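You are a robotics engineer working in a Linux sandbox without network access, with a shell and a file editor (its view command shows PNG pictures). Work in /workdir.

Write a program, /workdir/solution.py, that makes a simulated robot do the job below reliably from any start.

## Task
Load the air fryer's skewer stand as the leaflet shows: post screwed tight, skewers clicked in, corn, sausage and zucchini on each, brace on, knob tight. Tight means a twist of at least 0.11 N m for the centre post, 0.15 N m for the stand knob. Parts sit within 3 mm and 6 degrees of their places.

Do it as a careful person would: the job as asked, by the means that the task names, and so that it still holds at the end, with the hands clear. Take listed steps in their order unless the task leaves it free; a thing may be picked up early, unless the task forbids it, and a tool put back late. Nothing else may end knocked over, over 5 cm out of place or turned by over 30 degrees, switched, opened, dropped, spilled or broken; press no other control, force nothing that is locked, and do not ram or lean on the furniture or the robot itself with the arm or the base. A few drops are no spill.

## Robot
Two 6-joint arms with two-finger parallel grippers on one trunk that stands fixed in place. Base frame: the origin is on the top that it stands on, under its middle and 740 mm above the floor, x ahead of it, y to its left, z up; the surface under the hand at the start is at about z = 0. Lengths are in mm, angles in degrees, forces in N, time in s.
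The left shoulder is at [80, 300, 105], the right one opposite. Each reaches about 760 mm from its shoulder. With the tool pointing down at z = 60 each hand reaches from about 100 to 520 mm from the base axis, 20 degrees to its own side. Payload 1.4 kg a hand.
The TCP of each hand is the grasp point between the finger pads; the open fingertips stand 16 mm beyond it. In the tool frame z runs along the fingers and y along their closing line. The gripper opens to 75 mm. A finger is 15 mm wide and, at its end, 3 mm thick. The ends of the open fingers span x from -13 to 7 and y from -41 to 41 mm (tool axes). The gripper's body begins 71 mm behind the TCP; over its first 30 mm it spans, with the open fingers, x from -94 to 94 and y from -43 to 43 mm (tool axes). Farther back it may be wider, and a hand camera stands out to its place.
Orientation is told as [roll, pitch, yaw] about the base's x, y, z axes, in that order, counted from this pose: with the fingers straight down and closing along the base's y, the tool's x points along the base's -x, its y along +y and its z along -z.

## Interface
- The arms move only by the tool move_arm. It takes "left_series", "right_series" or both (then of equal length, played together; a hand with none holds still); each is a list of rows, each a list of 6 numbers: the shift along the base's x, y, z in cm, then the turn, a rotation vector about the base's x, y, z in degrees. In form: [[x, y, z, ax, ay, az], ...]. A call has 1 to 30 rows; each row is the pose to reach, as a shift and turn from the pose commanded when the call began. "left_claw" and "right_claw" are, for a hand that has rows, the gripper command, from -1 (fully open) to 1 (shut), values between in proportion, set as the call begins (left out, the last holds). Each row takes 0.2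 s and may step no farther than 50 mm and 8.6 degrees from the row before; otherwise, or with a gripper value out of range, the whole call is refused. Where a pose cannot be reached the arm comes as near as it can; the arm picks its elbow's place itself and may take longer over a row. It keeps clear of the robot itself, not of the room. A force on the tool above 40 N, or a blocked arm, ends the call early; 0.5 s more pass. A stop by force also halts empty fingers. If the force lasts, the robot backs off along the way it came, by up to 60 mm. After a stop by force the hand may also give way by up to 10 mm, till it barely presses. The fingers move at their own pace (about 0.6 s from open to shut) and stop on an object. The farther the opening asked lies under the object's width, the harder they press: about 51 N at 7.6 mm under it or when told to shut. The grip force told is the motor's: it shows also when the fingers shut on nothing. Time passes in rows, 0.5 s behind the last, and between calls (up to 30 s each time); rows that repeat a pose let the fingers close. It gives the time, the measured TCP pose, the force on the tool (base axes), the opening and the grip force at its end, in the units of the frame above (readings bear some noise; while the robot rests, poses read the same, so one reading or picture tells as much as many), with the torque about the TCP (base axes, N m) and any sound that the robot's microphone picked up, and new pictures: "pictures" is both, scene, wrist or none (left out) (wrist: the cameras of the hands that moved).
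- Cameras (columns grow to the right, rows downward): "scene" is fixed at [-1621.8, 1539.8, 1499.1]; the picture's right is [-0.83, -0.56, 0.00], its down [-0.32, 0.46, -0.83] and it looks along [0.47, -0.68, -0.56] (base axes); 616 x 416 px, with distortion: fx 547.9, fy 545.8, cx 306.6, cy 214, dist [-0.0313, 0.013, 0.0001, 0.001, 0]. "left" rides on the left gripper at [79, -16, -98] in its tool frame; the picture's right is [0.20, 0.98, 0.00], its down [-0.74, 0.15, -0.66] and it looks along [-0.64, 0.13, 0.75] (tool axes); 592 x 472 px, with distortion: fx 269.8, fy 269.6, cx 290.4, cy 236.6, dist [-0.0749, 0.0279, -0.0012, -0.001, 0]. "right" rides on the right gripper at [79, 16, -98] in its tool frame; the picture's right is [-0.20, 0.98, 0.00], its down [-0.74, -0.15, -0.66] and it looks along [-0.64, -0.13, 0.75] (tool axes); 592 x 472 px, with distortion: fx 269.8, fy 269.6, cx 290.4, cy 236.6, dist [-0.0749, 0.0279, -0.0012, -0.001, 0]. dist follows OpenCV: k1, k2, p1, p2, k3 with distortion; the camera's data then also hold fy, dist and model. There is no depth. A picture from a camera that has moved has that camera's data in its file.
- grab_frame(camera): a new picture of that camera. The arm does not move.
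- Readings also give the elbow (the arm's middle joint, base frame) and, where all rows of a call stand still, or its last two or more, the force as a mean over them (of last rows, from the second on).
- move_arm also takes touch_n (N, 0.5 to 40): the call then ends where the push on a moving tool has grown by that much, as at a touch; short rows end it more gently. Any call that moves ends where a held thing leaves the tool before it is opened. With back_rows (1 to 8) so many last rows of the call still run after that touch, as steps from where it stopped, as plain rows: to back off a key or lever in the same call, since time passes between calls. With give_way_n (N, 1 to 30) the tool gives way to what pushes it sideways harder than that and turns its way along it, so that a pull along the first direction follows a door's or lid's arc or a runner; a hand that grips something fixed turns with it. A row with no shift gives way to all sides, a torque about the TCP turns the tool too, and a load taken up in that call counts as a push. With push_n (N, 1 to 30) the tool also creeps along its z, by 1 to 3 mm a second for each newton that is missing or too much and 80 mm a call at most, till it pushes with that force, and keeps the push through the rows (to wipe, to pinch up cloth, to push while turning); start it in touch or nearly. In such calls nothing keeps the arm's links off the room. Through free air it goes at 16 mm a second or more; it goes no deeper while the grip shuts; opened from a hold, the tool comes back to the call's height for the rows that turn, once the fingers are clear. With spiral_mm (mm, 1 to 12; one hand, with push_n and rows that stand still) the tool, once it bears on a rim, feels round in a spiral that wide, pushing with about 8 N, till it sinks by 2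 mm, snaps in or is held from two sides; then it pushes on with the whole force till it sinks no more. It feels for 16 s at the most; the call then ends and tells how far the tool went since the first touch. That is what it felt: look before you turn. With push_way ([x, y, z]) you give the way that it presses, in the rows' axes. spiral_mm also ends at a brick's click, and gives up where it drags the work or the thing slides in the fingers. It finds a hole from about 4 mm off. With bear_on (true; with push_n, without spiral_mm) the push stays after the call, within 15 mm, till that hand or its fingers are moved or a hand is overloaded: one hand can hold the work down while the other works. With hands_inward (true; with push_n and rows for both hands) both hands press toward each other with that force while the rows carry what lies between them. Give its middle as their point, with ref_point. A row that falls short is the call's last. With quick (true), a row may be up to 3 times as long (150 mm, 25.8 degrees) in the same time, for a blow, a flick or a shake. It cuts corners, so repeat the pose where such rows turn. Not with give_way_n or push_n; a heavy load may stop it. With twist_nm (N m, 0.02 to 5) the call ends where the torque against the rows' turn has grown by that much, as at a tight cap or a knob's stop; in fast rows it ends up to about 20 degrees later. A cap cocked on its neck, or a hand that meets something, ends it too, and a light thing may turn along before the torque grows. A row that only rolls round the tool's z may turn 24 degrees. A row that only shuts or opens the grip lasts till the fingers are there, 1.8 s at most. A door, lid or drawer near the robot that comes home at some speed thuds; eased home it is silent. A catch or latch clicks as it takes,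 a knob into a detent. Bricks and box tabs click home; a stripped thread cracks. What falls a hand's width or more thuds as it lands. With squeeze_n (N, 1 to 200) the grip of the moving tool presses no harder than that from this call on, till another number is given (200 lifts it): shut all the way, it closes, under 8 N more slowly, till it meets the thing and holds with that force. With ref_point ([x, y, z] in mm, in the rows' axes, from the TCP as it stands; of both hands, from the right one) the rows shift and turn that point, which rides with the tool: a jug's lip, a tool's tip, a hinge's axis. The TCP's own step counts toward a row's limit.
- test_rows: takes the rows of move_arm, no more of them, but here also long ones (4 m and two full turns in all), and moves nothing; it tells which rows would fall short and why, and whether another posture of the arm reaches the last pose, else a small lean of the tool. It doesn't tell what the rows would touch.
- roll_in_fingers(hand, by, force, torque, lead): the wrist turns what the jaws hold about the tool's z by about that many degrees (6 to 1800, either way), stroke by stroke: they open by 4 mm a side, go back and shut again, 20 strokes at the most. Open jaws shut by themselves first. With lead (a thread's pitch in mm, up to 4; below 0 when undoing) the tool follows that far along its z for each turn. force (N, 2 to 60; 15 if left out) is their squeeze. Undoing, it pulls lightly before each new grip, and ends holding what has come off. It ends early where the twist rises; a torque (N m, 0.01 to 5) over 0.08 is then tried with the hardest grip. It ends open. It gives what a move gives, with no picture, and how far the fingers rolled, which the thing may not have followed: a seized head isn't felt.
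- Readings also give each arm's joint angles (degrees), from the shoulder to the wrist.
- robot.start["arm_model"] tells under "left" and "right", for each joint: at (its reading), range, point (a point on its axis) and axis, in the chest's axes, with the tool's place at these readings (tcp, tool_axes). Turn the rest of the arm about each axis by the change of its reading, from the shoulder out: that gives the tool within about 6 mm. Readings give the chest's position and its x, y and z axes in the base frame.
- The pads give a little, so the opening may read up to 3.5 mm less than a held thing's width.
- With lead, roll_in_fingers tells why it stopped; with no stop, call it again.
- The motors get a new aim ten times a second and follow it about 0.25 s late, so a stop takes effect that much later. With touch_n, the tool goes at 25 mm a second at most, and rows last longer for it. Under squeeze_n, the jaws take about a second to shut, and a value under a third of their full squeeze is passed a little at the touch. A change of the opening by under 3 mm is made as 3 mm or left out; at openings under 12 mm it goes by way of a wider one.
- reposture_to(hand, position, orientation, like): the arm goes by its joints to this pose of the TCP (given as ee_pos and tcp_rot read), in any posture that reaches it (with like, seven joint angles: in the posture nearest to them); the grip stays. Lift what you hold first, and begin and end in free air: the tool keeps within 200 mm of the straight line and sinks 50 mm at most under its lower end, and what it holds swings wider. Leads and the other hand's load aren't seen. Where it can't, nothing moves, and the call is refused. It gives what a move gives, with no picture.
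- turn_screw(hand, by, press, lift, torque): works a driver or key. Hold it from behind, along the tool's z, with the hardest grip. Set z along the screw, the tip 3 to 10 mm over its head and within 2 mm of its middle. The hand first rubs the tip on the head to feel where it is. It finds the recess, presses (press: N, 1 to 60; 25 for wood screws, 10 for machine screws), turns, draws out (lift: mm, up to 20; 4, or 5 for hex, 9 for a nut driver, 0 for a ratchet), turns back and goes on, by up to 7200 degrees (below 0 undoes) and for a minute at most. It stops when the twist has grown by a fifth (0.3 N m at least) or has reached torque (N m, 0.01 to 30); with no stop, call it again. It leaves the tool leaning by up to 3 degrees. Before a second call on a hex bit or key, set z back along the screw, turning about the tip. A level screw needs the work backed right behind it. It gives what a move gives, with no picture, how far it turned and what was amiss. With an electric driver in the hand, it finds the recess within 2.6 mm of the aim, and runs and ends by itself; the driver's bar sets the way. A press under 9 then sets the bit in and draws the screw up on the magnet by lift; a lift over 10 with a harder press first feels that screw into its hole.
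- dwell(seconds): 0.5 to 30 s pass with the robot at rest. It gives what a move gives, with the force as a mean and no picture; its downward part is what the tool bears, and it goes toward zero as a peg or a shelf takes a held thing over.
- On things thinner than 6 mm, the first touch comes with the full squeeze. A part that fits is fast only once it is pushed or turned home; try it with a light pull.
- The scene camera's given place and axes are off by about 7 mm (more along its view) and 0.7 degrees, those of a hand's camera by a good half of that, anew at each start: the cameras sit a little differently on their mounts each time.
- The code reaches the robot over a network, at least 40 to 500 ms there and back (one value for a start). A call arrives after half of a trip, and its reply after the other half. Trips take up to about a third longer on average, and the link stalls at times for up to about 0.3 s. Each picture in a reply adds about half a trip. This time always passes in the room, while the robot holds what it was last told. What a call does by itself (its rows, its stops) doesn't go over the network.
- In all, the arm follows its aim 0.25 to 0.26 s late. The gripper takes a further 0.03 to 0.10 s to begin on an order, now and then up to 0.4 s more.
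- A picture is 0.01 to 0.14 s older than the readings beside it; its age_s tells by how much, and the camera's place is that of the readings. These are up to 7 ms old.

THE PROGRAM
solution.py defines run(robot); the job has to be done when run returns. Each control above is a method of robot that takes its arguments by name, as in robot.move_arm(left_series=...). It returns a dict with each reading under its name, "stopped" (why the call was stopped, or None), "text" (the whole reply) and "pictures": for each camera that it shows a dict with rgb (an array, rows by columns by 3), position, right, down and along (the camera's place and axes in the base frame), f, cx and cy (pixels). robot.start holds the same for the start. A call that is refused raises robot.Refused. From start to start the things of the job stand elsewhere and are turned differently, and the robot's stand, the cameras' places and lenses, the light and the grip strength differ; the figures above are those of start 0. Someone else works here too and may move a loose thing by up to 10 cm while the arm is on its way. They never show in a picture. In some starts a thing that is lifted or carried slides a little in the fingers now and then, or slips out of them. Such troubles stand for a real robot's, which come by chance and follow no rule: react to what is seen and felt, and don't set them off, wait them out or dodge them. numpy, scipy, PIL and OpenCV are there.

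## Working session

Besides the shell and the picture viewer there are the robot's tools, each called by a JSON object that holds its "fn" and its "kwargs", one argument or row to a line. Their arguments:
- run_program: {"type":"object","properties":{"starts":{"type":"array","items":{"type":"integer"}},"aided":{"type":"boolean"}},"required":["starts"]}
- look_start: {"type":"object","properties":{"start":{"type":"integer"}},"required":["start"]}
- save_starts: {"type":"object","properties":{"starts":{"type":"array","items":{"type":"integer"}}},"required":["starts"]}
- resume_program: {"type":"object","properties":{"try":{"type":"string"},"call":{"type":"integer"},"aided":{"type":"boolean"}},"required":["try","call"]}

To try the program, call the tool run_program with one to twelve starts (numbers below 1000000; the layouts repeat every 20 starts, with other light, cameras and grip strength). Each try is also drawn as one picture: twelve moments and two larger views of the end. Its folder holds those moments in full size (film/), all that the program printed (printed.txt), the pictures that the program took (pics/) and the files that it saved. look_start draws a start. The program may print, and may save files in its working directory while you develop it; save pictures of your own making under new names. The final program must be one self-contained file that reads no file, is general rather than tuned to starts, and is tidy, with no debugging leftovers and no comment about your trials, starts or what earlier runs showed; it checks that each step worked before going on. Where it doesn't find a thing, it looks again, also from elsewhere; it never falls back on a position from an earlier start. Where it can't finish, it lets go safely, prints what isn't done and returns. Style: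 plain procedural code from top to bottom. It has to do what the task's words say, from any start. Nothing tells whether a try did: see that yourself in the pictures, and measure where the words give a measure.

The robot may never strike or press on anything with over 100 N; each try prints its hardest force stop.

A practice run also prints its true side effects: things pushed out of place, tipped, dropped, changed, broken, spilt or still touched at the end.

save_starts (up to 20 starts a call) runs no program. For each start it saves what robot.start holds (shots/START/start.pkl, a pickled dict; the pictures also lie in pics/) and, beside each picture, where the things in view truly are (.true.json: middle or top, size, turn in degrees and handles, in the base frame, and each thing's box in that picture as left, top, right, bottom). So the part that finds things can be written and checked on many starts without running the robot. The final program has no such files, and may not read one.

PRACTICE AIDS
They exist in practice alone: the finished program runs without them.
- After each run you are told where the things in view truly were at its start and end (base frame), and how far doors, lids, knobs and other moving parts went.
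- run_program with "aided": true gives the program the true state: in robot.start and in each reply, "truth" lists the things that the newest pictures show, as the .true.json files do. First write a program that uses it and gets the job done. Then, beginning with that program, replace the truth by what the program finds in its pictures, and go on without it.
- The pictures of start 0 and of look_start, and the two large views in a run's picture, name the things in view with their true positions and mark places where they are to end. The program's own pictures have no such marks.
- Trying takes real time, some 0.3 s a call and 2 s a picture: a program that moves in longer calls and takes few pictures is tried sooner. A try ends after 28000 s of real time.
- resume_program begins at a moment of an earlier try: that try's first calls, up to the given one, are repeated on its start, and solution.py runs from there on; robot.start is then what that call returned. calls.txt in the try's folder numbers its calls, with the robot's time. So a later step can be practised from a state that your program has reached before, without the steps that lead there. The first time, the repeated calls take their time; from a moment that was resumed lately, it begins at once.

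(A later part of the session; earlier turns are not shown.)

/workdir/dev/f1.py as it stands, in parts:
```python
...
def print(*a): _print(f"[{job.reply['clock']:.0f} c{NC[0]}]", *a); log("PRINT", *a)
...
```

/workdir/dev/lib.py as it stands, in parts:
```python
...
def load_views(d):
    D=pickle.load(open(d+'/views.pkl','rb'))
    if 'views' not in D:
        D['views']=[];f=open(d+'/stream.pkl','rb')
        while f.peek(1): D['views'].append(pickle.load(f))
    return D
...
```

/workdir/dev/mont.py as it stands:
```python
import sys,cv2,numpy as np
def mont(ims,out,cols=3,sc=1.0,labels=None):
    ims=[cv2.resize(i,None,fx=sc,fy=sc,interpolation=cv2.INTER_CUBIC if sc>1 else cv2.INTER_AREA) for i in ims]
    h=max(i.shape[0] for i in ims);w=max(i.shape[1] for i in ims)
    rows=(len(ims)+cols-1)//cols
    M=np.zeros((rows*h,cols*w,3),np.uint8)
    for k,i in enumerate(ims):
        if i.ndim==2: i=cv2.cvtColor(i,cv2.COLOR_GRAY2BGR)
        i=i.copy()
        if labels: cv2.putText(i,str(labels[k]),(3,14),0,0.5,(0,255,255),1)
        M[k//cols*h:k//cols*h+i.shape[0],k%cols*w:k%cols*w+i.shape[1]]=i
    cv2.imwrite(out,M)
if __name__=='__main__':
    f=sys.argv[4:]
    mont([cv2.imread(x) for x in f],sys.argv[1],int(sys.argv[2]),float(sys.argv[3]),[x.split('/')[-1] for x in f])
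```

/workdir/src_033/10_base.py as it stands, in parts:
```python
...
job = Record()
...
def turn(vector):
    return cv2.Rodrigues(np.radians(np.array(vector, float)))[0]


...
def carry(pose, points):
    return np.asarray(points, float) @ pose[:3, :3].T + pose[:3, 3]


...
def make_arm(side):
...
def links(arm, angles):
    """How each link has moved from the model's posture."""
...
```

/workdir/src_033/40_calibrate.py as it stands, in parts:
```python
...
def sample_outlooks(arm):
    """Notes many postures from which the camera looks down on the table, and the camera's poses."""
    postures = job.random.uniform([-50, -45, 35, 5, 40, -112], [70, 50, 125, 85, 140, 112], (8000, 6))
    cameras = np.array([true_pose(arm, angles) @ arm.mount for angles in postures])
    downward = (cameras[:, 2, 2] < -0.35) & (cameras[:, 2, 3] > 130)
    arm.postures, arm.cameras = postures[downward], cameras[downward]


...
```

{"fn": "run_program", "kwargs": {
  "starts": [160,162,163,165,166,169,171,173],
  "aided": true
}}

```text
start 160: the program ran to its end; ended at 3894 s after 1755 calls; force stops 0; side effects: none; picture: runs/033_start160/film.png
truly, at the start (base frame, mm): drip dish middle [273.0, 49.0, 9.0], turned -93.0 degrees; corn wheel middle [208.0, -139.0, 19.0], turned -84.0 degrees; corn wheel middle [288.0, -381.0, 9.0], turned -127.0 degrees; corn wheel middle [390.0, -266.0, 18.0], turned -87.0 degrees; sausage piece middle [277.0, -138.0, 19.0], turned 53.0 degrees; sausage piece middle [335.0, -192.0, 19.0], turned 80.0 degrees; zucchini round middle [205.0, -211.0, 19.0], turned -70.0 degrees; zucchini round middle [271.0, -248.0, 19.0], turned -86.0 degrees; zucchini round middle [374.0, -98.0, 19.0], turned 116.0 degrees; three-armed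 brace middle [243.0, 305.0, 16.0], turned -90.0 degrees; centre post middle [320.0, 209.0, 66.0], turned -90.0 degrees; skewer middle [320.0, 341.0, 61.0], turned -90.0 degrees; skewer middle [320.0, 297.0, 61.0], turned -90.0 degrees; skewer middle [320.0, 253.0, 61.0], turned -90.0 degrees; skewer board middle [270.0, 275.0, 12.0], turned -90.0 degrees; vegetable board middle [275.0, -210.0, 5.0], turned -90.0 degrees
truly, at the end (base frame, mm): drip dish middle [274.0, 48.0, 9.0], turned -94.0 degrees; corn wheel middle [252.0, 95.0, 39.0], turned -20.0 degrees; corn wheel middle [326.0, 45.0, 39.0], turned -102.0 degrees; corn wheel middle [244.0, 5.0, 39.0], turned -85.0 degrees; sausage piece middle [245.0, 5.0, 57.0], turned 126.0 degrees; sausage piece middle [251.0, 96.0, 57.0], turned 41.0 degrees; sausage piece middle [327.0, 45.0, 57.0], turned 95.0 degrees; zucchini round middle [300.0, 74.0, 15.0], turned 155.0 degrees; zucchini round middle [325.0, 46.0, 75.0], turned -82.0 degrees; zucchini round middle [251.0, 96.0, 75.0], turned -149.0 degrees; three-armed brace middle [266.0, 37.0, 96.0], turned 145.0 degrees; centre post middle [274.0, 48.0, 61.0], turned -53.0 degrees; skewer middle [326.0, 45.0, 56.0], turned 178.0 degrees; skewer middle [251.0, 95.0, 56.0], turned -64.0 degrees; skewer middle [245.0, 5.0, 56.0], turned 155.0 degrees; stand knob middle [274.0, 48.0, 111.0], turned 120.0 degrees
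[1024 c433] corn: INJECTED drop at hover
[1307 c554] sausage: INJECTED drop at carry
[1608 c729] sausage: INJECTED drop at hover
[1902 c860] zucchini: INJECTED drop at hover
[2095 c947] zucchini: no hand can get to the zucchini
[2272 c1032] zucchini: no hand can get to the zucchini
[2580 c1168] zucchini: no hand can get to the zucchini
[2747 c1248] zucchini: no hand can get to the zucchini
[2934 c1333] zucchini: no hand can get to the zucchini
[3130 c1427] zucchini: no hand can get to the zucchini
[3130 c1427] GAVE UP the zucchini could not be mounted
[3150 c1438] brace: it slipped out of the fingers
[3309 c1516] brace: INJECTED drop at lift
[3888 c1752] The skewer stand is loaded.

start 162: the program ran to its end; ended at 2778 s after 1172 calls; force stops 0; side effects: none; picture: runs/033_start162/film.png
truly, at the start (base frame, mm): drip dish middle [298.0, -79.0, 9.0], turned -95.0 degrees; corn wheel middle [364.0, -455.0, 9.0], turned -43.0 degrees; corn wheel middle [332.0, -381.0, 19.0], turned 82.0 degrees; sausage piece middle [261.0, -456.0, 9.0], turned 22.0 degrees; sausage piece middle [346.0, -231.0, 19.0], turned 65.0 degrees; sausage piece middle [320.0, -314.0, 19.0], turned -111.0 degrees; zucchini round middle [443.0, -453.0, 9.0], turned -93.0 degrees; zucchini round middle [427.0, -228.0, 19.0], turned 57.0 degrees; three-armed brace middle [272.0, 248.0, 16.0], turned -126.0 degrees; centre post middle [370.0, 109.0, 66.0], turned -90.0 degrees; skewer middle [370.0, 241.0, 61.0], turned -90.0 degrees; skewer middle [370.0, 197.0, 61.0], turned -90.0 degrees; skewer middle [370.0, 153.0, 61.0], turned -90.0 degrees; stand knob middle [415.0, 72.0, 15.0], turned 109.0 degrees; vegetable board middle [325.0, -310.0, 5.0], turned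 -90.0 degrees; skewer board middle [320.0, 175.0, 12.0], turned -90.0 degrees
truly, at the end (base frame, mm): drip dish middle [298.0, -80.0, 9.0], turned -95.0 degrees; corn wheel middle [268.0, -123.0, 39.0], turned -32.0 degrees; corn wheel middle [276.0, -34.0, 39.0], turned 42.0 degrees; corn wheel middle [351.0, -84.0, 39.0], turned 153.0 degrees; sausage piece middle [277.0, -33.0, 57.0], turned -131.0 degrees; sausage piece middle [268.0, -122.0, 57.0], turned 53.0 degrees; sausage piece middle [350.0, -85.0, 57.0], turned -163.0 degrees; zucchini round middle [350.0, -85.0, 75.0], turned -118.0 degrees; zucchini round middle [278.0, -33.0, 75.0], turned -3.0 degrees; zucchini round middle [269.0, -122.0, 75.0], turned 18.0 degrees; three-armed brace middle [311.0, -82.0, 96.0], turned -96.0 degrees; centre post middle [298.0, -80.0, 61.0], turned -47.0 degrees; skewer middle [350.0, -85.0, 56.0], turned -9.0 degrees; skewer middle [276.0, -32.0, 56.0], turned -68.0 degrees; skewer middle [268.0, -122.0, 56.0], turned 151.0 degrees; stand knob middle [298.0, -80.0, 111.0], turned 103.0 degrees
[983 c411] corn: INJECTED drop at hover
[1285 c535] corn: INJECTED drop at lift
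[1710 c724] sausage: INJECTED drop at carry
[1882 c804] zucchini: INJECTED drop at lift
[2770 c1169] The skewer stand is loaded.

start 163: the program ran to its end; ended at 4424 s after 1984 calls; force stops 0; side effects: none; picture: runs/033_start163/film.png
truly, at the start (base frame, mm): drip dish middle [302.0, 19.0, 9.0], turned -92.0 degrees; corn wheel middle [162.0, -75.0, 9.0], turned 138.0 degrees; corn wheel middle [330.0, -217.0, 19.0], turned 35.0 degrees; sausage piece middle [272.0, -298.0, 19.0], turned -31.0 degrees; sausage piece middle [327.0, -138.0, 19.0], turned 53.0 degrees; sausage piece middle [395.0, -277.0, 19.0], turned -177.0 degrees; zucchini round middle [255.0, -211.0, 19.0], turned -70.0 degrees; zucchini round middle [385.0, -382.0, 9.0], turned 147.0 degrees; zucchini round middle [394.0, -139.0, 19.0], turned 172.0 degrees; three-armed brace middle [293.0, 305.0, 16.0], turned -90.0 degrees; centre post middle [370.0, 209.0, 66.0], turned -90.0 degrees; skewer middle [370.0, 341.0, 61.0], turned -90.0 degrees; skewer middle [370.0, 297.0, 61.0], turned -90.0 degrees; skewer middle [370.0, 253.0, 61.0], turned -90.0 degrees; stand knob middle [424.0, 206.0, 15.0], turned 35.0 degrees; skewer board middle [320.0, 275.0, 12.0], turned -90.0 degrees
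truly, at the end (base frame, mm): drip dish middle [302.0, 19.0, 9.0], turned -92.0 degrees; corn wheel middle [278.0, 66.0, 39.0], turned 176.0 degrees; corn wheel middle [355.0, 17.0, 39.0], turned -78.0 degrees; corn wheel middle [275.0, -25.0, 39.0], turned 58.0 degrees; sausage piece middle [278.0, 65.0, 57.0], turned -36.0 degrees; sausage piece middle [318.0, 41.0, 22.0], turned 62.0 degrees; sausage piece middle [355.0, 16.0, 57.0], turned -150.0 degrees; zucchini round middle [274.0, -24.0, 57.0], turned -43.0 degrees; zucchini round middle [279.0, 66.0, 75.0], turned -124.0 degrees; zucchini round middle [355.0, 18.0, 75.0], turned -169.0 degrees; three-armed brace middle [315.0, 18.0, 96.0], turned -93.0 degrees; centre post middle [302.0, 19.0, 61.0], turned -61.0 degrees; skewer middle [354.0, 17.0, 56.0], turned 165.0 degrees; skewer middle [274.0, -25.0, 56.0], turned 146.0 degrees; skewer middle [278.0, 65.0, 56.0], turned 19.0 degrees; stand knob middle [302.0, 19.0, 111.0], turned 31.0 degrees
[841 c362] corn: INJECTED drop at carry
[1083 c470] corn: the fingers missed the corn
[1353 c588] corn: the corn does not go all the way down
[1911 c838] sausage: INJECTED drop at carry
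[2087 c922] sausage: no hand can get to the sausage
[2257 c1008] sausage: no hand can get to the sausage
[2562 c1143] sausage: no hand can get to the sausage
[2726 c1222] sausage: no hand can get to the sausage
[2884 c1305] sausage: no hand can get to the sausage
[3067 c1397] sausage: no hand can get to the sausage
[3067 c1397] GAVE UP the sausage could not be mounted
[3183 c1448] zucchini: INJECTED drop at lift
[3345 c1527] zucchini: it slipped out of the fingers
[3666 c1675] zucchini: the zucchini is not home
[3925 c1799] knob: the fingers missed the knob
[4417 c1981] The skewer stand is loaded.

start 165: the program ran to its end; ended at 3117 s after 1390 calls; force stops 0; side effects: none; picture: runs/033_start165/film.png
truly, at the start (base frame, mm): drip dish middle [307.0, 81.0, 9.0], turned -87.0 degrees; corn wheel middle [258.0, -89.0, 19.0], turned -84.0 degrees; corn wheel middle [323.0, -159.0, 19.0], turned -132.0 degrees; corn wheel middle [420.0, -165.0, 19.0], turned 40.0 degrees; sausage piece middle [205.0, -284.0, 9.0], turned 72.0 degrees; sausage piece middle [327.0, -88.0, 19.0], turned 53.0 degrees; sausage piece middle [439.0, -308.0, 9.0], turned -54.0 degrees; zucchini round middle [255.0, -161.0, 19.0], turned -70.0 degrees; zucchini round middle [309.0, -288.0, 15.0], turned 178.0 degrees; zucchini round middle [420.0, -60.0, 19.0], turned -140.0 degrees; three-armed brace middle [250.0, 416.0, 18.0], turned 173.0 degrees; centre post middle [370.0, 259.0, 66.0], turned -90.0 degrees; skewer middle [370.0, 391.0, 61.0], turned -90.0 degrees; skewer middle [370.0, 347.0, 61.0], turned -90.0 degrees; skewer middle [370.0, 303.0, 61.0], turned -90.0 degrees; stand knob middle [377.0, 213.0, 15.0], turned 17.0 degrees
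truly, at the end (base frame, mm): drip dish middle [308.0, 81.0, 9.0], turned -87.0 degrees; corn wheel middle [284.0, 36.0, 39.0], turned -75.0 degrees; corn wheel middle [361.0, 85.0, 39.0], turned -129.0 degrees; corn wheel middle [281.0, 125.0, 39.0], turned 45.0 degrees; sausage piece middle [360.0, 85.0, 57.0], turned 10.0 degrees; sausage piece middle [280.0, 126.0, 57.0], turned 57.0 degrees; zucchini round middle [361.0, 84.0, 75.0], turned -29.0 degrees; zucchini round middle [284.0, 36.0, 75.0], turned -99.0 degrees; zucchini round middle [279.0, 124.0, 75.0], turned -61.0 degrees; three-armed brace middle [302.0, 71.0, 96.0], turned 152.0 degrees; centre post middle [308.0, 81.0, 61.0], turned -46.0 degrees; skewer middle [280.0, 125.0, 56.0], turned -58.0 degrees; skewer middle [284.0, 35.0, 56.0], turned 154.0 degrees; stand knob middle [308.0, 81.0, 111.0], turned 37.0 degrees; skewer board middle [320.0, 325.0, 12.0], turned -90.0 degrees; vegetable board middle [325.0, -160.0, 5.0], turned -90.0 degrees
[904 c398] corn: INJECTED drop at hover
[1095 c489] corn: INJECTED drop at hover
[1248 c563] sausage: the sausage is not where it was
[1593 c715] sausage: INJECTED drop at carry
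[1755 c789] sausage: the sausage is not where it was
[2090 c937] zucchini: INJECTED drop at lift
[2372 c1069] zucchini: INJECTED drop at aimed
[2672 c1208] brace: INJECTED drop at aimed
[3110 c1387] The skewer stand is loaded.

start 166: the program ran to its end; ended at 2812 s after 1308 calls; force stops 0; side effects: none; picture: runs/033_start166/film.png
truly, at the start (base frame, mm): drip dish middle [248.0, -114.0, 9.0], turned -90.0 degrees; corn wheel middle [208.0, -289.0, 19.0], turned -84.0 degrees; corn wheel middle [319.0, -411.0, 19.0], turned -89.0 degrees; corn wheel middle [364.0, -496.0, 14.0], turned 126.0 degrees; sausage piece middle [161.0, -487.0, 9.0], turned 44.0 degrees; sausage piece middle [277.0, -288.0, 19.0], turned 53.0 degrees; sausage piece middle [395.0, -381.0, 15.0], turned 27.0 degrees; zucchini round middle [232.0, -485.0, 16.0], turned 78.0 degrees; zucchini round middle [344.0, -289.0, 19.0], turned 172.0 degrees; three-armed brace middle [243.0, 155.0, 16.0], turned -90.0 degrees; centre post middle [320.0, 59.0, 66.0], turned -90.0 degrees; skewer middle [320.0, 147.0, 61.0], turned -90.0 degrees; skewer middle [320.0, 103.0, 61.0], turned -90.0 degrees; stand knob middle [235.0, 63.0, 19.0], turned 90.0 degrees; vegetable board middle [275.0, -360.0, 5.0], turned -90.0 degrees; skewer board middle [270.0, 125.0, 12.0], turned -90.0 degrees
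truly, at the end (base frame, mm): drip dish middle [248.0, -114.0, 9.0], turned -91.0 degrees; corn wheel middle [222.0, -159.0, 39.0], turned 15.0 degrees; corn wheel middle [222.0, -70.0, 39.0], turned 32.0 degrees; corn wheel middle [299.0, -115.0, 39.0], turned -105.0 degrees; sausage piece middle [222.0, -68.0, 57.0], turned 86.0 degrees; sausage piece middle [300.0, -115.0, 57.0], turned 21.0 degrees; sausage piece middle [222.0, -159.0, 57.0], turned 121.0 degrees; zucchini round middle [222.0, -69.0, 75.0], turned 23.0 degrees; zucchini round middle [221.0, -158.0, 75.0], turned 137.0 degrees; zucchini round middle [301.0, -115.0, 75.0], turned -169.0 degrees; three-armed brace middle [311.0, -40.0, 12.0], turned 29.0 degrees; centre post middle [248.0, -114.0, 61.0], turned -51.0 degrees; skewer middle [223.0, -69.0, 56.0], turned -81.0 degrees; skewer middle [222.0, -159.0, 56.0], turned -112.0 degrees; skewer middle [300.0, -115.0, 56.0], turned 87.0 degrees; stand knob middle [235.0, 63.0, 19.0], turned 90.0 degrees
[575 c252] skewer: the fingers missed the skewer
[1294 c572] sausage: INJECTED drop at lift
[1549 c691] sausage: INJECTED drop at carry
[1841 c827] sausage: INJECTED drop at aimed
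[2162 c980] zucchini: INJECTED drop at carry
[2316 c1059] brace: INJECTED drop at carry
[2439 c1127] brace: the brace is not where it was
[2613 c1214] brace: the fingers missed the brace
[2796 c1303] brace: the hand does not get down beside the brace
[2796 c1303] GAVE UP the brace could not be mounted
[2812 c1308] Stopped: the brace could not be mounted. Not mounted: brace, knob.

start 169: the program ran to its end; ended at 92 s after 171 calls; force stops 0; side effects: none; picture: runs/033_start169/film.png
truly, at the start (base frame, mm): drip dish middle [320.0, -10.0, 9.0], turned -90.0 degrees; corn wheel middle [258.0, -189.0, 19.0], turned -84.0 degrees; corn wheel middle [295.0, -421.0, 9.0], turned -97.0 degrees; corn wheel middle [328.0, -265.0, 19.0], turned -89.0 degrees; sausage piece middle [327.0, -188.0, 19.0], turned 53.0 degrees; sausage piece middle [393.0, -261.0, 19.0], turned -93.0 degrees; zucchini round middle [255.0, -261.0, 19.0], turned -70.0 degrees; zucchini round middle [399.0, -201.0, 19.0], turned -47.0 degrees; zucchini round middle [396.0, -134.0, 15.0], turned -174.0 degrees; three-armed brace middle [254.0, 306.0, 16.0], turned 69.0 degrees; centre post middle [370.0, 159.0, 66.0], turned -90.0 degrees; skewer middle [370.0, 291.0, 61.0], turned -90.0 degrees; skewer middle [370.0, 247.0, 61.0], turned -90.0 degrees; skewer middle [370.0, 203.0, 61.0], turned -90.0 degrees; stand knob middle [423.0, 127.0, 15.0], turned 4.0 degrees; vegetable board middle [325.0, -260.0, 5.0], turned -90.0 degrees
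truly, at the end (base frame, mm): drip dish middle [320.0, -10.0, 9.0], turned -90.0 degrees; corn wheel middle [258.0, -189.0, 19.0], turned -84.0 degrees; corn wheel middle [328.0, -265.0, 19.0], turned -89.0 degrees; sausage piece middle [327.0, -188.0, 19.0], turned 53.0 degrees; sausage piece middle [393.0, -261.0, 19.0], turned -93.0 degrees; zucchini round middle [255.0, -261.0, 19.0], turned -70.0 degrees; zucchini round middle [399.0, -201.0, 19.0], turned -47.0 degrees; zucchini round middle [396.0, -134.0, 15.0], turned -174.0 degrees; three-armed brace middle [254.0, 306.0, 16.0], turned 69.0 degrees; centre post middle [370.0, 159.0, 66.0], turned -90.0 degrees; skewer middle [370.0, 291.0, 61.0], turned -90.0 degrees; skewer middle [370.0, 247.0, 61.0], turned -90.0 degrees; skewer middle [370.0, 203.0, 61.0], turned -90.0 degrees; stand knob middle [423.0, 127.0, 15.0], turned 4.0 degrees; skewer board middle [320.0, 225.0, 12.0], turned -90.0 degrees
[47 c155] getting ready: the right hand finds no place to look from
[82 c159] getting ready: the right hand cannot draw back
[85 c163] getting ready: the right hand cannot draw back
[88 c167] getting ready: the right hand cannot draw back
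[91 c168] Stopped: the arms could not be made ready. Not mounted: post, skewer, skewer, skewer, corn, corn, corn, sausage, sausage, sausage, zucchini, zucchini, zucchini, brace, knob.

start 171: the program ran to its end; ended at 3251 s after 1385 calls; force stops 0; side effects: none; picture: runs/033_start171/film.png
truly, at the start (base frame, mm): drip dish middle [258.0, -12.0, 9.0], turned -93.0 degrees; corn wheel middle [208.0, -189.0, 19.0], turned -84.0 degrees; corn wheel middle [321.0, -305.0, 19.0], turned 138.0 degrees; corn wheel middle [398.0, -292.0, 15.0], turned -90.0 degrees; sausage piece middle [277.0, -188.0, 19.0], turned 53.0 degrees; zucchini round middle [205.0, -261.0, 19.0], turned -70.0 degrees; zucchini round middle [338.0, -417.0, 9.0], turned -174.0 degrees; zucchini round middle [344.0, -149.0, 19.0], turned 10.0 degrees; three-armed brace middle [230.0, 266.0, 16.0], turned -173.0 degrees; centre post middle [320.0, 159.0, 66.0], turned -90.0 degrees; skewer middle [320.0, 291.0, 61.0], turned -90.0 degrees; skewer middle [320.0, 247.0, 61.0], turned -90.0 degrees; skewer middle [320.0, 203.0, 61.0], turned -90.0 degrees; vegetable board middle [275.0, -260.0, 5.0], turned -90.0 degrees; skewer board middle [270.0, 225.0, 12.0], turned -90.0 degrees; skewer stand leaflet middle [515.0, -15.0, 133.0], turned -88.0 degrees
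truly, at the end (base frame, mm): drip dish middle [259.0, -12.0, 9.0], turned -93.0 degrees; corn wheel middle [235.0, 34.0, 39.0], turned 0.0 degrees; corn wheel middle [310.0, -14.0, 39.0], turned -137.0 degrees; corn wheel middle [231.0, -55.0, 39.0], turned 23.0 degrees; sausage piece middle [231.0, -55.0, 57.0], turned -51.0 degrees; zucchini round middle [231.0, -54.0, 75.0], turned 11.0 degrees; zucchini round middle [235.0, 36.0, 75.0], turned -7.0 degrees; zucchini round middle [310.0, -15.0, 75.0], turned 16.0 degrees; three-armed brace middle [259.0, 0.0, 120.0], turned 28.0 degrees; centre post middle [259.0, -12.0, 61.0], turned -56.0 degrees; skewer middle [230.0, -55.0, 56.0], turned 135.0 degrees; vegetable board middle [275.0, -260.0, 5.0], turned -90.0 degrees; skewer board middle [270.0, 225.0, 12.0], turned -90.0 degrees; basil plant middle [575.0, -611.0, 125.0], turned -90.0 degrees
[855 c359] corn: the corn is not where it was
[1033 c441] corn: it slipped out of the fingers
[1511 c639] sausage: INJECTED drop at hover
[1707 c725] sausage: INJECTED drop at lift
[1996 c846] sausage: INJECTED drop at carry
[2337 c997] zucchini: INJECTED drop at lift
[2728 c1166] brace: INJECTED drop at hover
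[2864 c1235] brace: no brace is to be seen
[3046 c1307] brace: no brace is to be seen
[3216 c1383] brace: no brace is to be seen
[3216 c1383] GAVE UP the brace could not be mounted
[3251 c1385] Stopped: the brace could not be mounted. Not mounted: brace, knob.

start 173: the program ran to its end; ended at 2337 s after 1057 calls; force stops 0; side effects: none; picture: runs/033_start173/film.png
truly, at the start (base frame, mm): drip dish middle [311.0, 4.0, 9.0], turned -85.0 degrees; corn wheel middle [258.0, -189.0, 19.0], turned -84.0 degrees; corn wheel middle [323.0, -259.0, 19.0], turned -132.0 degrees; corn wheel middle [406.0, -277.0, 19.0], turned 43.0 degrees; sausage piece middle [327.0, -188.0, 19.0], turned 53.0 degrees; sausage piece middle [325.0, -385.0, 15.0], turned 144.0 degrees; zucchini round middle [255.0, -261.0, 19.0], turned -70.0 degrees; zucchini round middle [422.0, -413.0, 9.0], turned 87.0 degrees; zucchini round middle [406.0, -140.0, 17.0], turned 33.0 degrees; three-armed brace middle [279.0, 332.0, 16.0], turned 7.0 degrees; centre post middle [370.0, 159.0, 66.0], turned -90.0 degrees; skewer middle [370.0, 291.0, 61.0], turned -90.0 degrees; skewer middle [370.0, 247.0, 61.0], turned -90.0 degrees; skewer middle [370.0, 203.0, 61.0], turned -90.0 degrees; vegetable board middle [325.0, -260.0, 5.0], turned -90.0 degrees; skewer board middle [320.0, 225.0, 12.0], turned -90.0 degrees
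truly, at the end (base frame, mm): drip dish middle [311.0, 3.0, 9.0], turned -84.0 degrees; corn wheel middle [290.0, -45.0, 39.0], turned -61.0 degrees; corn wheel middle [281.0, 46.0, 39.0], turned -37.0 degrees; corn wheel middle [364.0, 9.0, 39.0], turned 57.0 degrees; sausage piece middle [282.0, 46.0, 57.0], turned -74.0 degrees; sausage piece middle [364.0, 8.0, 57.0], turned 88.0 degrees; zucchini round middle [363.0, 9.0, 75.0], turned -27.0 degrees; zucchini round middle [281.0, 46.0, 75.0], turned -108.0 degrees; zucchini round middle [291.0, -45.0, 75.0], turned 17.0 degrees; three-armed brace middle [328.0, 0.0, 111.0], turned -92.0 degrees; centre post middle [311.0, 3.0, 61.0], turned -66.0 degrees; skewer middle [363.0, 8.0, 56.0], turned -114.0 degrees; skewer middle [281.0, 45.0, 56.0], turned -65.0 degrees; skewer middle [290.0, -44.0, 56.0], turned 153.0 degrees; stand knob middle [285.0, 163.0, 19.0], turned 90.0 degrees; vegetable board middle [325.0, -260.0, 5.0], turned -90.0 degrees
[1026 c450] corn: INJECTED drop at aimed
[1525 c673] zucchini: the zucchini is not where it was
[1868 c838] brace: INJECTED drop at hover
[1980 c905] brace: no brace is to be seen
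[2153 c978] brace: no brace is to be seen
[2303 c1055] brace: no brace is to be seen
[2303 c1055] GAVE UP the brace could not be mounted
[2337 c1057] Stopped: the brace could not be mounted. Not mounted: brace, knob.
```

```bash
cd /workdir; head -c 5000 runs/033_start169/log.txt; echo; grep -c "not allowed" runs/033_start169/log.txt; grep -v "not allowed" runs/033_start169/log.txt | cut -c1-300; tail -30 runs/033_start169/calls.txt | cut -c1-200
```

```text
[47 c24]   !! move_arm None {'right hand out of reach, approached as far as the arm can': "row 28 (row 28: the arm can't take that pose from this posture; short by 26.0 mm and 5.0 degrees)"} []
[47 c25]   not allowed 41 [-135.83  -14.9    62.22  208.84   83.13  129.34] [ 11.91 -18.31 120.68  76.48  40.83  96.41] right hand would fall short: row 3, 4, 5, 6, 7, 8, 9, 10, 11, 12, 13, 14, 15, 16, 17, 18, 19, 20, 21 (row 3: joint 4 at its end (1 is at the shoulder); short by 25.0 mm and 9.0 degrees; another posture of the arm reaches the last pose)
[47 c26]   not allowed 47 [-139.95  -14.87   60.22  212.46   84.63  130.2 ] [ 13.87 -21.24 104.75  71.55  54.79  93.22] right hand would fall short: row 3, 4, 5, 6, 7, 8, 9, 10, 11, 12, 13, 14, 15, 16, 17, 18, 19, 20, 21, 22, 23 (row 3: joint 4 at its end (1 is at the shoulder); short by 25.0 mm and 9.0 degrees; another posture of the arm reaches the last pose)
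[47 c27]   not allowed 59 [-138.32  -14.12   59.69  211.65   84.7   128.81] [40.88  7.26 76.2  71.46 63.72 50.57] right hand would fall short: row 2, 3, 4, 5, 6, 7, 8, 9, 10, 11, 12, 13, 14, 15, 16, 17, 18, 19, 20, 21, 22, 23, 24, 25, 26, 27 (row 2: joint 4 at its end (1 is at the shoulder); short by 14.0 mm and 7.0 degrees; another posture of the arm reaches the last pos
[47 c28]   not allowed 66 [-137.97  -13.87   59.69  211.59   84.82  127.44] [38.66 13.83 74.82 80.66 69.33 10.88] right hand would fall short: row 2, 3, 4, 5, 6, 7, 8, 9, 10, 11, 12, 13, 14, 15, 16, 17, 18, 19, 20, 21, 22, 23, 24 (row 2: joint 4 at its end (1 is at the shoulder); short by 9.0 mm and 5.0 degrees; another posture of the arm reaches the last pose)
[47 c29]   not allowed 46 [-137.63  -14.59   60.45  209.91   84.12  129.62] [  0.78 -11.29  89.87  72.7   55.73  95.7 ] right hand would fall short: row 2, 3, 4, 5, 6, 7, 8, 9, 10, 11, 12, 13, 14, 15, 16, 17, 18, 19, 20, 21, 22 (row 2: joint 4 at its end (1 is at the shoulder); short by 37.0 mm and 12.0 degrees; another posture of the arm reaches the last pose)
[47 c30]   not allowed 35 [-137.82  -14.57   60.61  211.05   84.54  130.4 ] [ 42.21  -9.72 105.37  63.63  60.02 110.09] right hand would fall short: row 3, 4, 5, 6, 7, 8, 9, 10, 11, 12, 13, 14, 15, 16, 17, 18, 19, 20, 21, 22, 23 (row 3: joint 4 at its end (1 is at the shoulder); short by 30.0 mm and 11.0 degrees; another posture of the arm reaches the last pose)
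[47 c31]   not allowed 45 [-138.21  -14.69   61.11  209.8    84.14  129.88] [ 14.89 -13.57 116.88  38.    50.    96.04] right hand would fall short: row 2, 3, 4, 5, 6, 7, 8, 9, 10, 11, 12, 13, 14, 15, 16, 17, 18, 19, 20, 21, 22 (row 2: joint 4 at its end (1 is at the shoulder); short by 29.0 mm and 9.0 degrees; another posture of the arm reaches the last pose)
[47 c32]   not allowed 98 [-141.3   -14.57   59.4   214.2    85.34  128.56] [  58.07    0.1    75.93   78.96   89.   -106.17] right hand would fall short: row 3, 4, 5, 6, 7, 8, 9, 10, 11, 12, 13, 14, 15, 16, 17, 18, 19 (row 3: joint 4 at its end (1 is at the shoulder); short by 11.0 mm and 10.0 degrees; another posture of the arm reaches the last pose)
[47 c33]   not allowed 57 [-137.75  -13.88   59.84  211.25   84.06  127.92] [30.34 11.15 78.21 81.01 47.13 35.35] right hand would fall short: row 2, 3, 4, 5, 6, 7, 8, 9, 10, 11, 12, 13, 14, 15, 16, 17, 18, 19, 20, 21, 22, 23, 24, 25, 26 (row 2: joint 4 at its end (1 is at the shoulder); short by 19.0 mm and 9.0 degrees; another posture of the arm reaches the last pose)
[47 c34]   not allowed 58 [-137.79  -14.53   60.65  210.15   83.99  128.5 ] [ 27.74  -8.77 102.93  48.54  45.52  54.04] right hand would fall short: row 2, 3, 4, 5, 6, 7, 8, 9, 10, 11, 12, 13, 14, 15, 16, 17, 18, 19, 20, 21, 22, 23, 24, 25, 26 (row 2: joint 4 at its end (1 is at the shoulder); short by 27.0 mm and 10.0 degrees; another posture of the arm reaches the last pose)
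[47 c35]   not allowed 96 [-139.47  -14.16   59.55  212.89   85.2   126.26] [  52.96   13.78   75.59   78.92   80.48 -107.28] right hand would fall short: row 2, 3, 4, 5, 6, 7, 8, 9, 10, 11, 12, 13, 14, 15, 16, 17, 18, 19, 20, 21, 22, 23, 24, 25, 26, 27, 28 (row 2: joint 4 at its end (1 is at the shoulder); short by 13.0 mm and 11.0 degrees; another posture of the arm reaches the las
[47 c36]   not allowed 86 [-141.11  -14.75   59.86  213.73   85.52  128.19] [  51.72  -16.52  113.41   54.3   104.16 -110.61] right hand would fall short: row 3, 4, 5, 6, 7, 8, 9, 10, 11, 12, 13, 14, 15, 16, 17, 18, 19, 20 (row 3: joint 4 at its end (1 is at the shoulder); short by 16.0 mm and 12.0 degrees; another posture of the arm reaches the last pose)
[47 c37]   not allowed 58 [-140.24  -14.43   59.62  213.27   85.03  128.89] [36.89  2.09 81.92 81.38 70.04  9.04] right hand would fall short: row 3, 4, 5, 6, 7, 8, 9, 10, 11, 12, 13, 14, 15, 16, 17, 18, 19, 20, 21, 22, 23, 24, 25, 26 (row 3: joint 4 at its end (1 is at the shoulder); short by 12.0 mm and 7.0 degrees; another posture of the arm reaches the last pose)
[47 c38]   not allowed 36 [-137
143
[47 c24]   !! move_arm None {'right hand out of reach, approached as far as the arm can': "row 28 (row 28: the arm can't take that pose from this posture; short by 26.0 mm and 5.0 degrees)"} []
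[47 c155] PRINT getting ready: the right hand finds no place to look from
[82 c159] PRINT getting ready: the right hand cannot draw back
[85 c163] PRINT getting ready: the right hand cannot draw back
[88 c167] PRINT getting ready: the right hand cannot draw back
[91 c168] PRINT Stopped: the arms could not be made ready. Not mounted: post, skewer, skewer, skewer, corn, corn, corn, sausage, sausage, sausage, zucchini, zucchini, zucchini, brace, knob.
[91 c171] real 147
142 76.5 s test_rows
143 76.7 s test_rows
144 76.9 s test_rows
145 77.2 s test_rows
146 77.5 s test_rows
147 77.7 s test_rows
148 78.1 s test_rows
149 78.3 s test_rows
150 78.5 s test_rows
151 78.7 s test_rows
152 78.9 s test_rows
153 79.1 s test_rows
154 79.3 s test_rows
155 79.5 s test_rows
156 82.0 s dwell
157 82.2 s test_rows
158 82.4 s test_rows
159 82.5 s test_rows
160 85.1 s dwell
161 85.3 s test_rows
162 85.5 s test_rows
163 85.6 s test_rows
164 88.2 s dwell
165 88.4 s test_rows
166 88.5 s test_rows
167 88.7 s test_rows
168 91.3 s dwell
169 91.5 s test_rows
170 91.6 s test_rows
171 91.8 s test_rows
```

View /workdir/runs/033_start169/film.png

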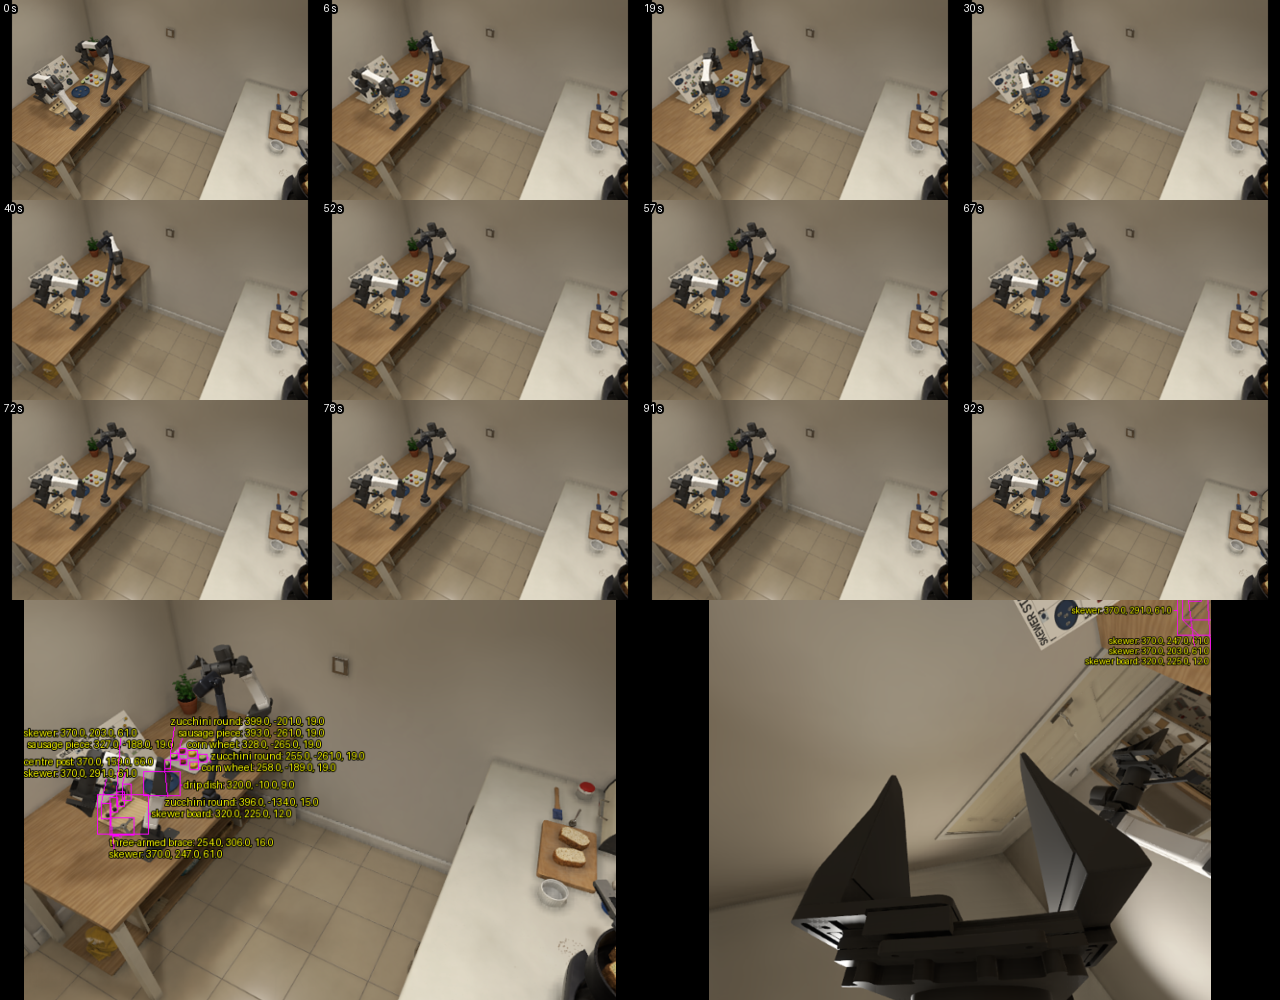

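```bash
cd /workdir && cat > dev/y1.py <<'E'
exec(open('/workdir/dev/lib.py').read())
def out(arm,a):
    w=carry(links(arm,a)[-1],arm.wrist)-arm.points[0]
    return (turn(-(a[0]-arm.at[0])*arm.axes[0])@w)[0]
R=[]
for d in sorted(glob.glob('runs/03[13]_start*')):
    D=load_views(d);job.robot=Record(start=D['start']);job.reply=D['start'];job.random=np.random.default_rng(0)
    job.arms=job.left,job.right=make_arm('left'),make_arm('right')
    r=[(round(out(getattr(job,v['side']),v['angles'])),v['call'],round(v['angles'][0])) for v in D['views']]
    print(d,sorted(r)[:6],'swing',min(x[2] for x in r),max(x[2] for x in r))
print(job.left.limits, job.left.points, job.left.wrist, job.left.at, job.right.axes)
a=job.left;sample_outlooks(a);o=np.array([out(a,p) for p in a.postures]);print(len(o),np.percentile(o,[0,1,5,10,25,50]))
print(out(a,np.array([-35.0, -25, 95, 80, 90, 0])))
E
python3 dev/y1.py; grep -l "left the tool" runs/0*/log.txt | while read f; do echo "== $f"; grep -B3 -A1 "left the tool" $f | grep -v "not allowed" | cut -c1-330; done | tail -80
```

```text
runs/031_start134 [(116, 63, 35), (122, 88, 19), (124, 75, 67), (135, 533, -27), (139, 36, 34), (149, 71, 5)] swing -36 68
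runs/031_start135 [(96, 36, 39), (109, 44, -39), (110, 711, -39), (118, 16, 32), (121, 60, 8), (121, 720, 8)] swing -62 72
runs/031_start136 [(82, 36, 62), (90, 52, 12), (111, 42, -32), (116, 32, 58), (122, 14, 2), (122, 72, 55)] swing -41 66
runs/031_start137 [(124, 53, 31), (124, 80, -36), (127, 678, 52), (127, 682, 52), (129, 74, -24), (147, 10, -18)] swing -37 65
runs/031_start150 [(99, 21, 28), (108, 673, -5), (114, 670, -4), (115, 83, 26), (115, 692, 27), (122, 318, 59)] swing -46 67
runs/031_start152 [(101, 20, 28), (112, 79, -5), (125, 520, 9), (126, 515, 9), (154, 316, 23), (154, 321, 23)] swing -45 61
runs/031_start158 [(90, 90, -31), (110, 11, 37), (112, 60, -31), (125, 50, 31), (137, 40, 53), (142, 642, -37)] swing -42 77
runs/031_start178 [(88, 42, 33), (108, 11, 37), (124, 91, 19), (137, 49, 18), (141, 658, -36), (147, 82, 5)] swing -37 76
runs/033_start160 [(83, 597, 9), (84, 904, 10), (91, 979, 13), (91, 1371, 13), (91, 1557, 13), (92, 593, 12)] swing -48 69
runs/033_start162 [(97, 294, 3), (97, 299, 3), (98, 338, 3), (99, 333, 2), (112, 755, -20), (112, 855, -17)] swing -49 67
runs/033_start163 [(81, 1830, 11), (86, 58, 8), (86, 506, 11), (86, 521, -17), (90, 1036, 12), (90, 1338, 13)] swing -45 68
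runs/033_start165 [(99, 830, 9), (102, 1113, 9), (112, 852, -5), (112, 1001, -5), (112, 1135, -5), (112, 1269, -4)] swing -49 68
runs/033_start166 [(78, 35, 43), (83, 1017, -14), (87, 1172, -14), (113, 59, -21), (113, 1011, -21), (113, 1242, -21)] swing -70 74
runs/033_start169 [(213, 17, 38), (227, 11, 67), (270, 14, 67), (295, 7, 21), (331, 20, 62)] swing 21 67
runs/033_start171 [(85, 1010, 33), (87, 738, 33), (88, 370, 34), (91, 1289, -30), (91, 1357, -30), (92, 81, -30)] swing -50 68
runs/033_start173 [(98, 759, 28), (98, 764, 28), (111, 501, -17), (112, 79, -18), (112, 727, -17), (118, 1027, -12)] swing -48 68
[[-148.    173.  ]
 [ -88.    118.  ]
 [  19.76  175.  ]
 [ -88.     88.  ]
 [   2.    178.  ]
 [-118.    118.  ]] [[ 60.1 300.   64.2]
 [ 80.1 299.8 105.1]
 [192.6 298.8 344. ]
 [444.7 296.6 352.2]
 [482.2 296.2 277.2]
 [441.8 296.4 242.9]] [442.72 296.57 278.23] [ 0.51 25.22 76.68 79.59 89.71  0.7 ] [[ 0.    0.    1.  ]
 [-0.01  1.    0.  ]
 [-0.01  1.    0.  ]
 [-0.01  1.    0.  ]
 [-1.   -0.01  0.02]
 [-0.02  0.01 -1.  ]]
2029 [-75.51  69.64 143.15 181.39 252.1  330.59]
155.0356023423363
== runs/025_start113/log.txt
[981 c408] held corn 0.61 [286.76  37.97 131.1 ] lean 1.0 h 92.5 | true [288.  36. 139.] z 129.0 tilt 1 yaw -40.0
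[981 c408] slid corn [-1.28  0.11  2.67  0.02  0.13 -0.02]
[981 c408] offset [ -1.91  -4.9  100.57  -0.56  -1.07  -0.84] change [ 2.06  4.93 21.5  -0.71  1.07 -0.73]
[993 c411]   !! move_arm stopped in row 12 (right hand): the held thing left the tool; the commanded pose is now the measured one {'stopped in row 12 (right hand)': 'the held thing left the tool; the commanded pose is now the measured one'} []
[993 c412] own stand dish 0.62 [310.53  -4.54   0.66] lean 0.3 h 3.0 | true [311.  -5.   9.] z 0.0 tilt 0 yaw -85.0
== runs/025_start117/log.txt
[1008 c369] plan right corn 10.5 tilt 20 of 153
[1008 c370] seen corn 0.64 0.47 [262.76 -91.69  10.29] lean 0.0 h -0.0 | true [260. -92.  19.] z 10.0 tilt 0 yaw -84.0
[1019 c374] gripped dq [ 0.03  0.02  0.02 -0.    0.16 -0.01] F [0.6, -0.2, -0.3] T [-0.02, -0.02, -0.02] w 43.5 g 10.1
[1023 c375]   !! move_arm stopped in row 9 (right hand): the held thing left the tool; the commanded pose is now the measured one {'stopped in row 9 (right hand)': 'the held thing left the tool; the commanded pose is now the measured one'} []
[1023 c375] PRINT corn: the corn did not come up
== runs/026_start121/log.txt
[3692 c1661] slid zucchini [-0.3  -0.66 -5.38  1.08  2.38  0.21]
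[3692 c1661] offset [ 1.42 -1.82 38.9   0.84  2.13  0.85] change [ 4.94  1.21 -1.5  -0.46 -2.27  0.76]
[3712 c1666] enter [-0.31  0.4  30.12  0.22  0.05  0.01] dq [ 0.02 -0.07  0.26 -0.38 -0.11  0.03] F [0.4, 2.5, 0.7] T [-0.03, -0.02, -0.04] w 39.6 g 7.2
[3722 c1670]   !! move_arm stopped in row 5 (right hand): the held thing left the tool; the commanded pose is now the measured one {'stopped in row 5 (right hand)': 'the held thing left the tool; the commanded pose is now the measured one'} []
[3727 c1672]   !! move_arm stopped in row 8 (right hand): the held thing left the tool; the commanded pose is now the measured one {'stopped in row 8 (right hand)': 'the held thing left the tool; the commanded pose is now the measured one'} []
[3747 c1681] plan left brace 12.4 tilt 10 of 108
[3747 c1682] seen brace 0.64 0.65 [259.83 375.25   8.66] lean 6.3 h 58.0 | true [248. 375.   9.] z -5.0 tilt 7 yaw 87.0
[3760 c1687] gripped dq [-0.06 -0.12  0.07  0.03 -0.03  0.01] F [-2.0, -1.2, -0.4] T [-0.01, 0.04, 0.02] w 26.3 g 60.3
[3766 c1690]   !! move_arm stopped in row 8 (left hand): the held thing left the tool; the commanded pose is now the measured one {'stopped in row 8 (left hand)': 'the held thing left the tool; the commanded pose is now the measured one'} []
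[3797 c1705] side stand dish 0.74 [273.4    3.3   -0.29] lean 0.1 h -1.9 | true [272.   4.   9.] z 0.0 tilt 0 yaw -93.0
== runs/026_start127/log.txt
[2842 c1336] plan left knob 10.5 tilt 20 of 71
[2842 c1337] seen knob 0.75 0.57 [289.24 164.71   9.88] lean 0.1 h 0.0 | true [283. 165.  19.] z 10.0 tilt 0 yaw 87.0
[2851 c1341] gripped dq [-0.15  0.02  0.06 -0.1  -0.02 -0.01] F [-1.6, 0.6, 0.1] T [0.01, -0.05, -0.02] w 28.1 g 50.3
[2854 c1342]   !! move_arm stopped in row 10 (left hand): the held thing left the tool; the commanded pose is now the measured one {'stopped in row 10 (left hand)': 'the held thing left the tool; the commanded pose is now the measured one'} []
[2887 c1358] side stand dish 0.67 [326.95 -14.06  -0.19] lean 0.2 h -6.3 | true [327. -14.   9.] z 0.0 tilt 0 yaw -98.0
== runs/029_start128/log.txt
[787 c345] plan right corn True 14.5 tilt 10 of 415
[787 c346] seen corn 0.72 0.56 [ 307.14 -267.06   10.2 ] lean 0.1 h -0.0 | true [ 305. -266.   19.] z 10.0 tilt 0 yaw 83.0
[800 c351] gripped dq [ 0.02 -0.05 -0.01 -0.04  0.05  0.04] F [1.0, 1.0, 0.6] T [-0.06, 0.0, -0.03] w 41.8 g 4.4
[806 c354]   !! move_arm stopped in row 7 (right hand): the held thing left the tool; the commanded pose is now the measured one {'stopped in row 7 (right hand)': 'the held thing left the tool; the commanded pose is now the measured one'} []
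[806 c354] PRINT corn: it slipped out of the fingers
== runs/032_start141/log.txt
[308 c138] DROP post lift [323.77 163.77  43.79] dish [276.3   2.6   0. ]
[311 c140] PRINT post: INJECTED drop at lift
[311 c140] CHECKPOINT 0140_recover_post call 140
[317 c142]   !! move_arm stopped in row 9 (left hand): the held thing left the tool; the commanded pose is now the measured one {'stopped in row 9 (left hand)': 'the held thing left the tool; the commanded pose is now the measured one'} []
[317 c142] PRINT post: it slipped out of the fingers
== runs/033_start160/log.txt
[3137 c1431] plan left brace True 6 12.7 tilt 10 of 101
[3137 c1432] seen brace 0.59 0.56 0.0 [247.12 303.25  13.66] lean 0.7 h -1.3 | true [261. 302.  16.] z 10.0 tilt 0 yaw -90.0
[3147 c1437] gripped [-0.1  -0.46 -1.16 -0.04 -0.12  0.21] dq [-0.13  0.11  0.01 -0.06  0.   -0.14] F [-1.2, 0.3, -0.8] T [0.0, -0.03, -0.02] w 27.0 g 51.2
[3150 c1438]   !! move_arm stopped in row 12 (left hand): the held thing left the tool; the commanded pose is now the measured one {'stopped in row 12 (left hand)': 'the held thing left the tool; the commanded pose is now the measured one'} []
[3150 c1438] PRINT brace: it slipped out of the fingers
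== runs/033_start163/log.txt
[3331 c1520] plan right zucchini True 6 12.3 tilt 10 of 282
[3331 c1521] seen zucchini 0.66 0.67 1.0 [ 378.25 -385.81    0.35] lean 0.1 h -0.0 | true [ 373. -383.    9.] z 0.0 tilt 0 yaw 147.0
[3340 c1526] gripped [ 0.65  0.31 -0.57 -0.08 -0.01  0.03] dq [ 0.03  0.01  0.02 -0.06  0.07  0.02] F [-0.6, 0.7, -0.1] T [-0.01, 0.03, 0.02] w 38.8 g 4.0
[3345 c1527]   !! move_arm stopped in row 12 (right hand): the held thing left the tool; the commanded pose is now the measured one {'stopped in row 12 (right hand)': 'the held thing left the tool; the commanded pose is now the measured one'} []
[3345 c1527] PRINT zucchini: it slipped out of the fingers
== runs/033_start171/log.txt
[1014 c431] plan right corn True 6 15.6 tilt 10 of 396
[1014 c432] seen corn 0.68 0.63 1.0 [ 222.7  -318.04   10.27] lean 0.1 h -0.0 | true [ 225. -313.   19.] z 10.0 tilt 0 yaw 133.0
[1027 c438] gripped [ 0.08  0.55 -0.3  -0.07 -0.15 -0.05] dq [-0.06  0.01  0.02  0.02 -0.03 -0.04] F [-0.2, 0.0, 0.0] T [-0.03, 0.02, -0.03] w 43.5 g 6.4
[1033 c441]   !! move_arm stopped in row 8 (right hand): the held thing left the tool; the commanded pose is now the measured one {'stopped in row 8 (right hand)': 'the held thing left the tool; the commanded pose is now the measured one'} []
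[1033 c441] PRINT corn: it slipped out of the fingers
```

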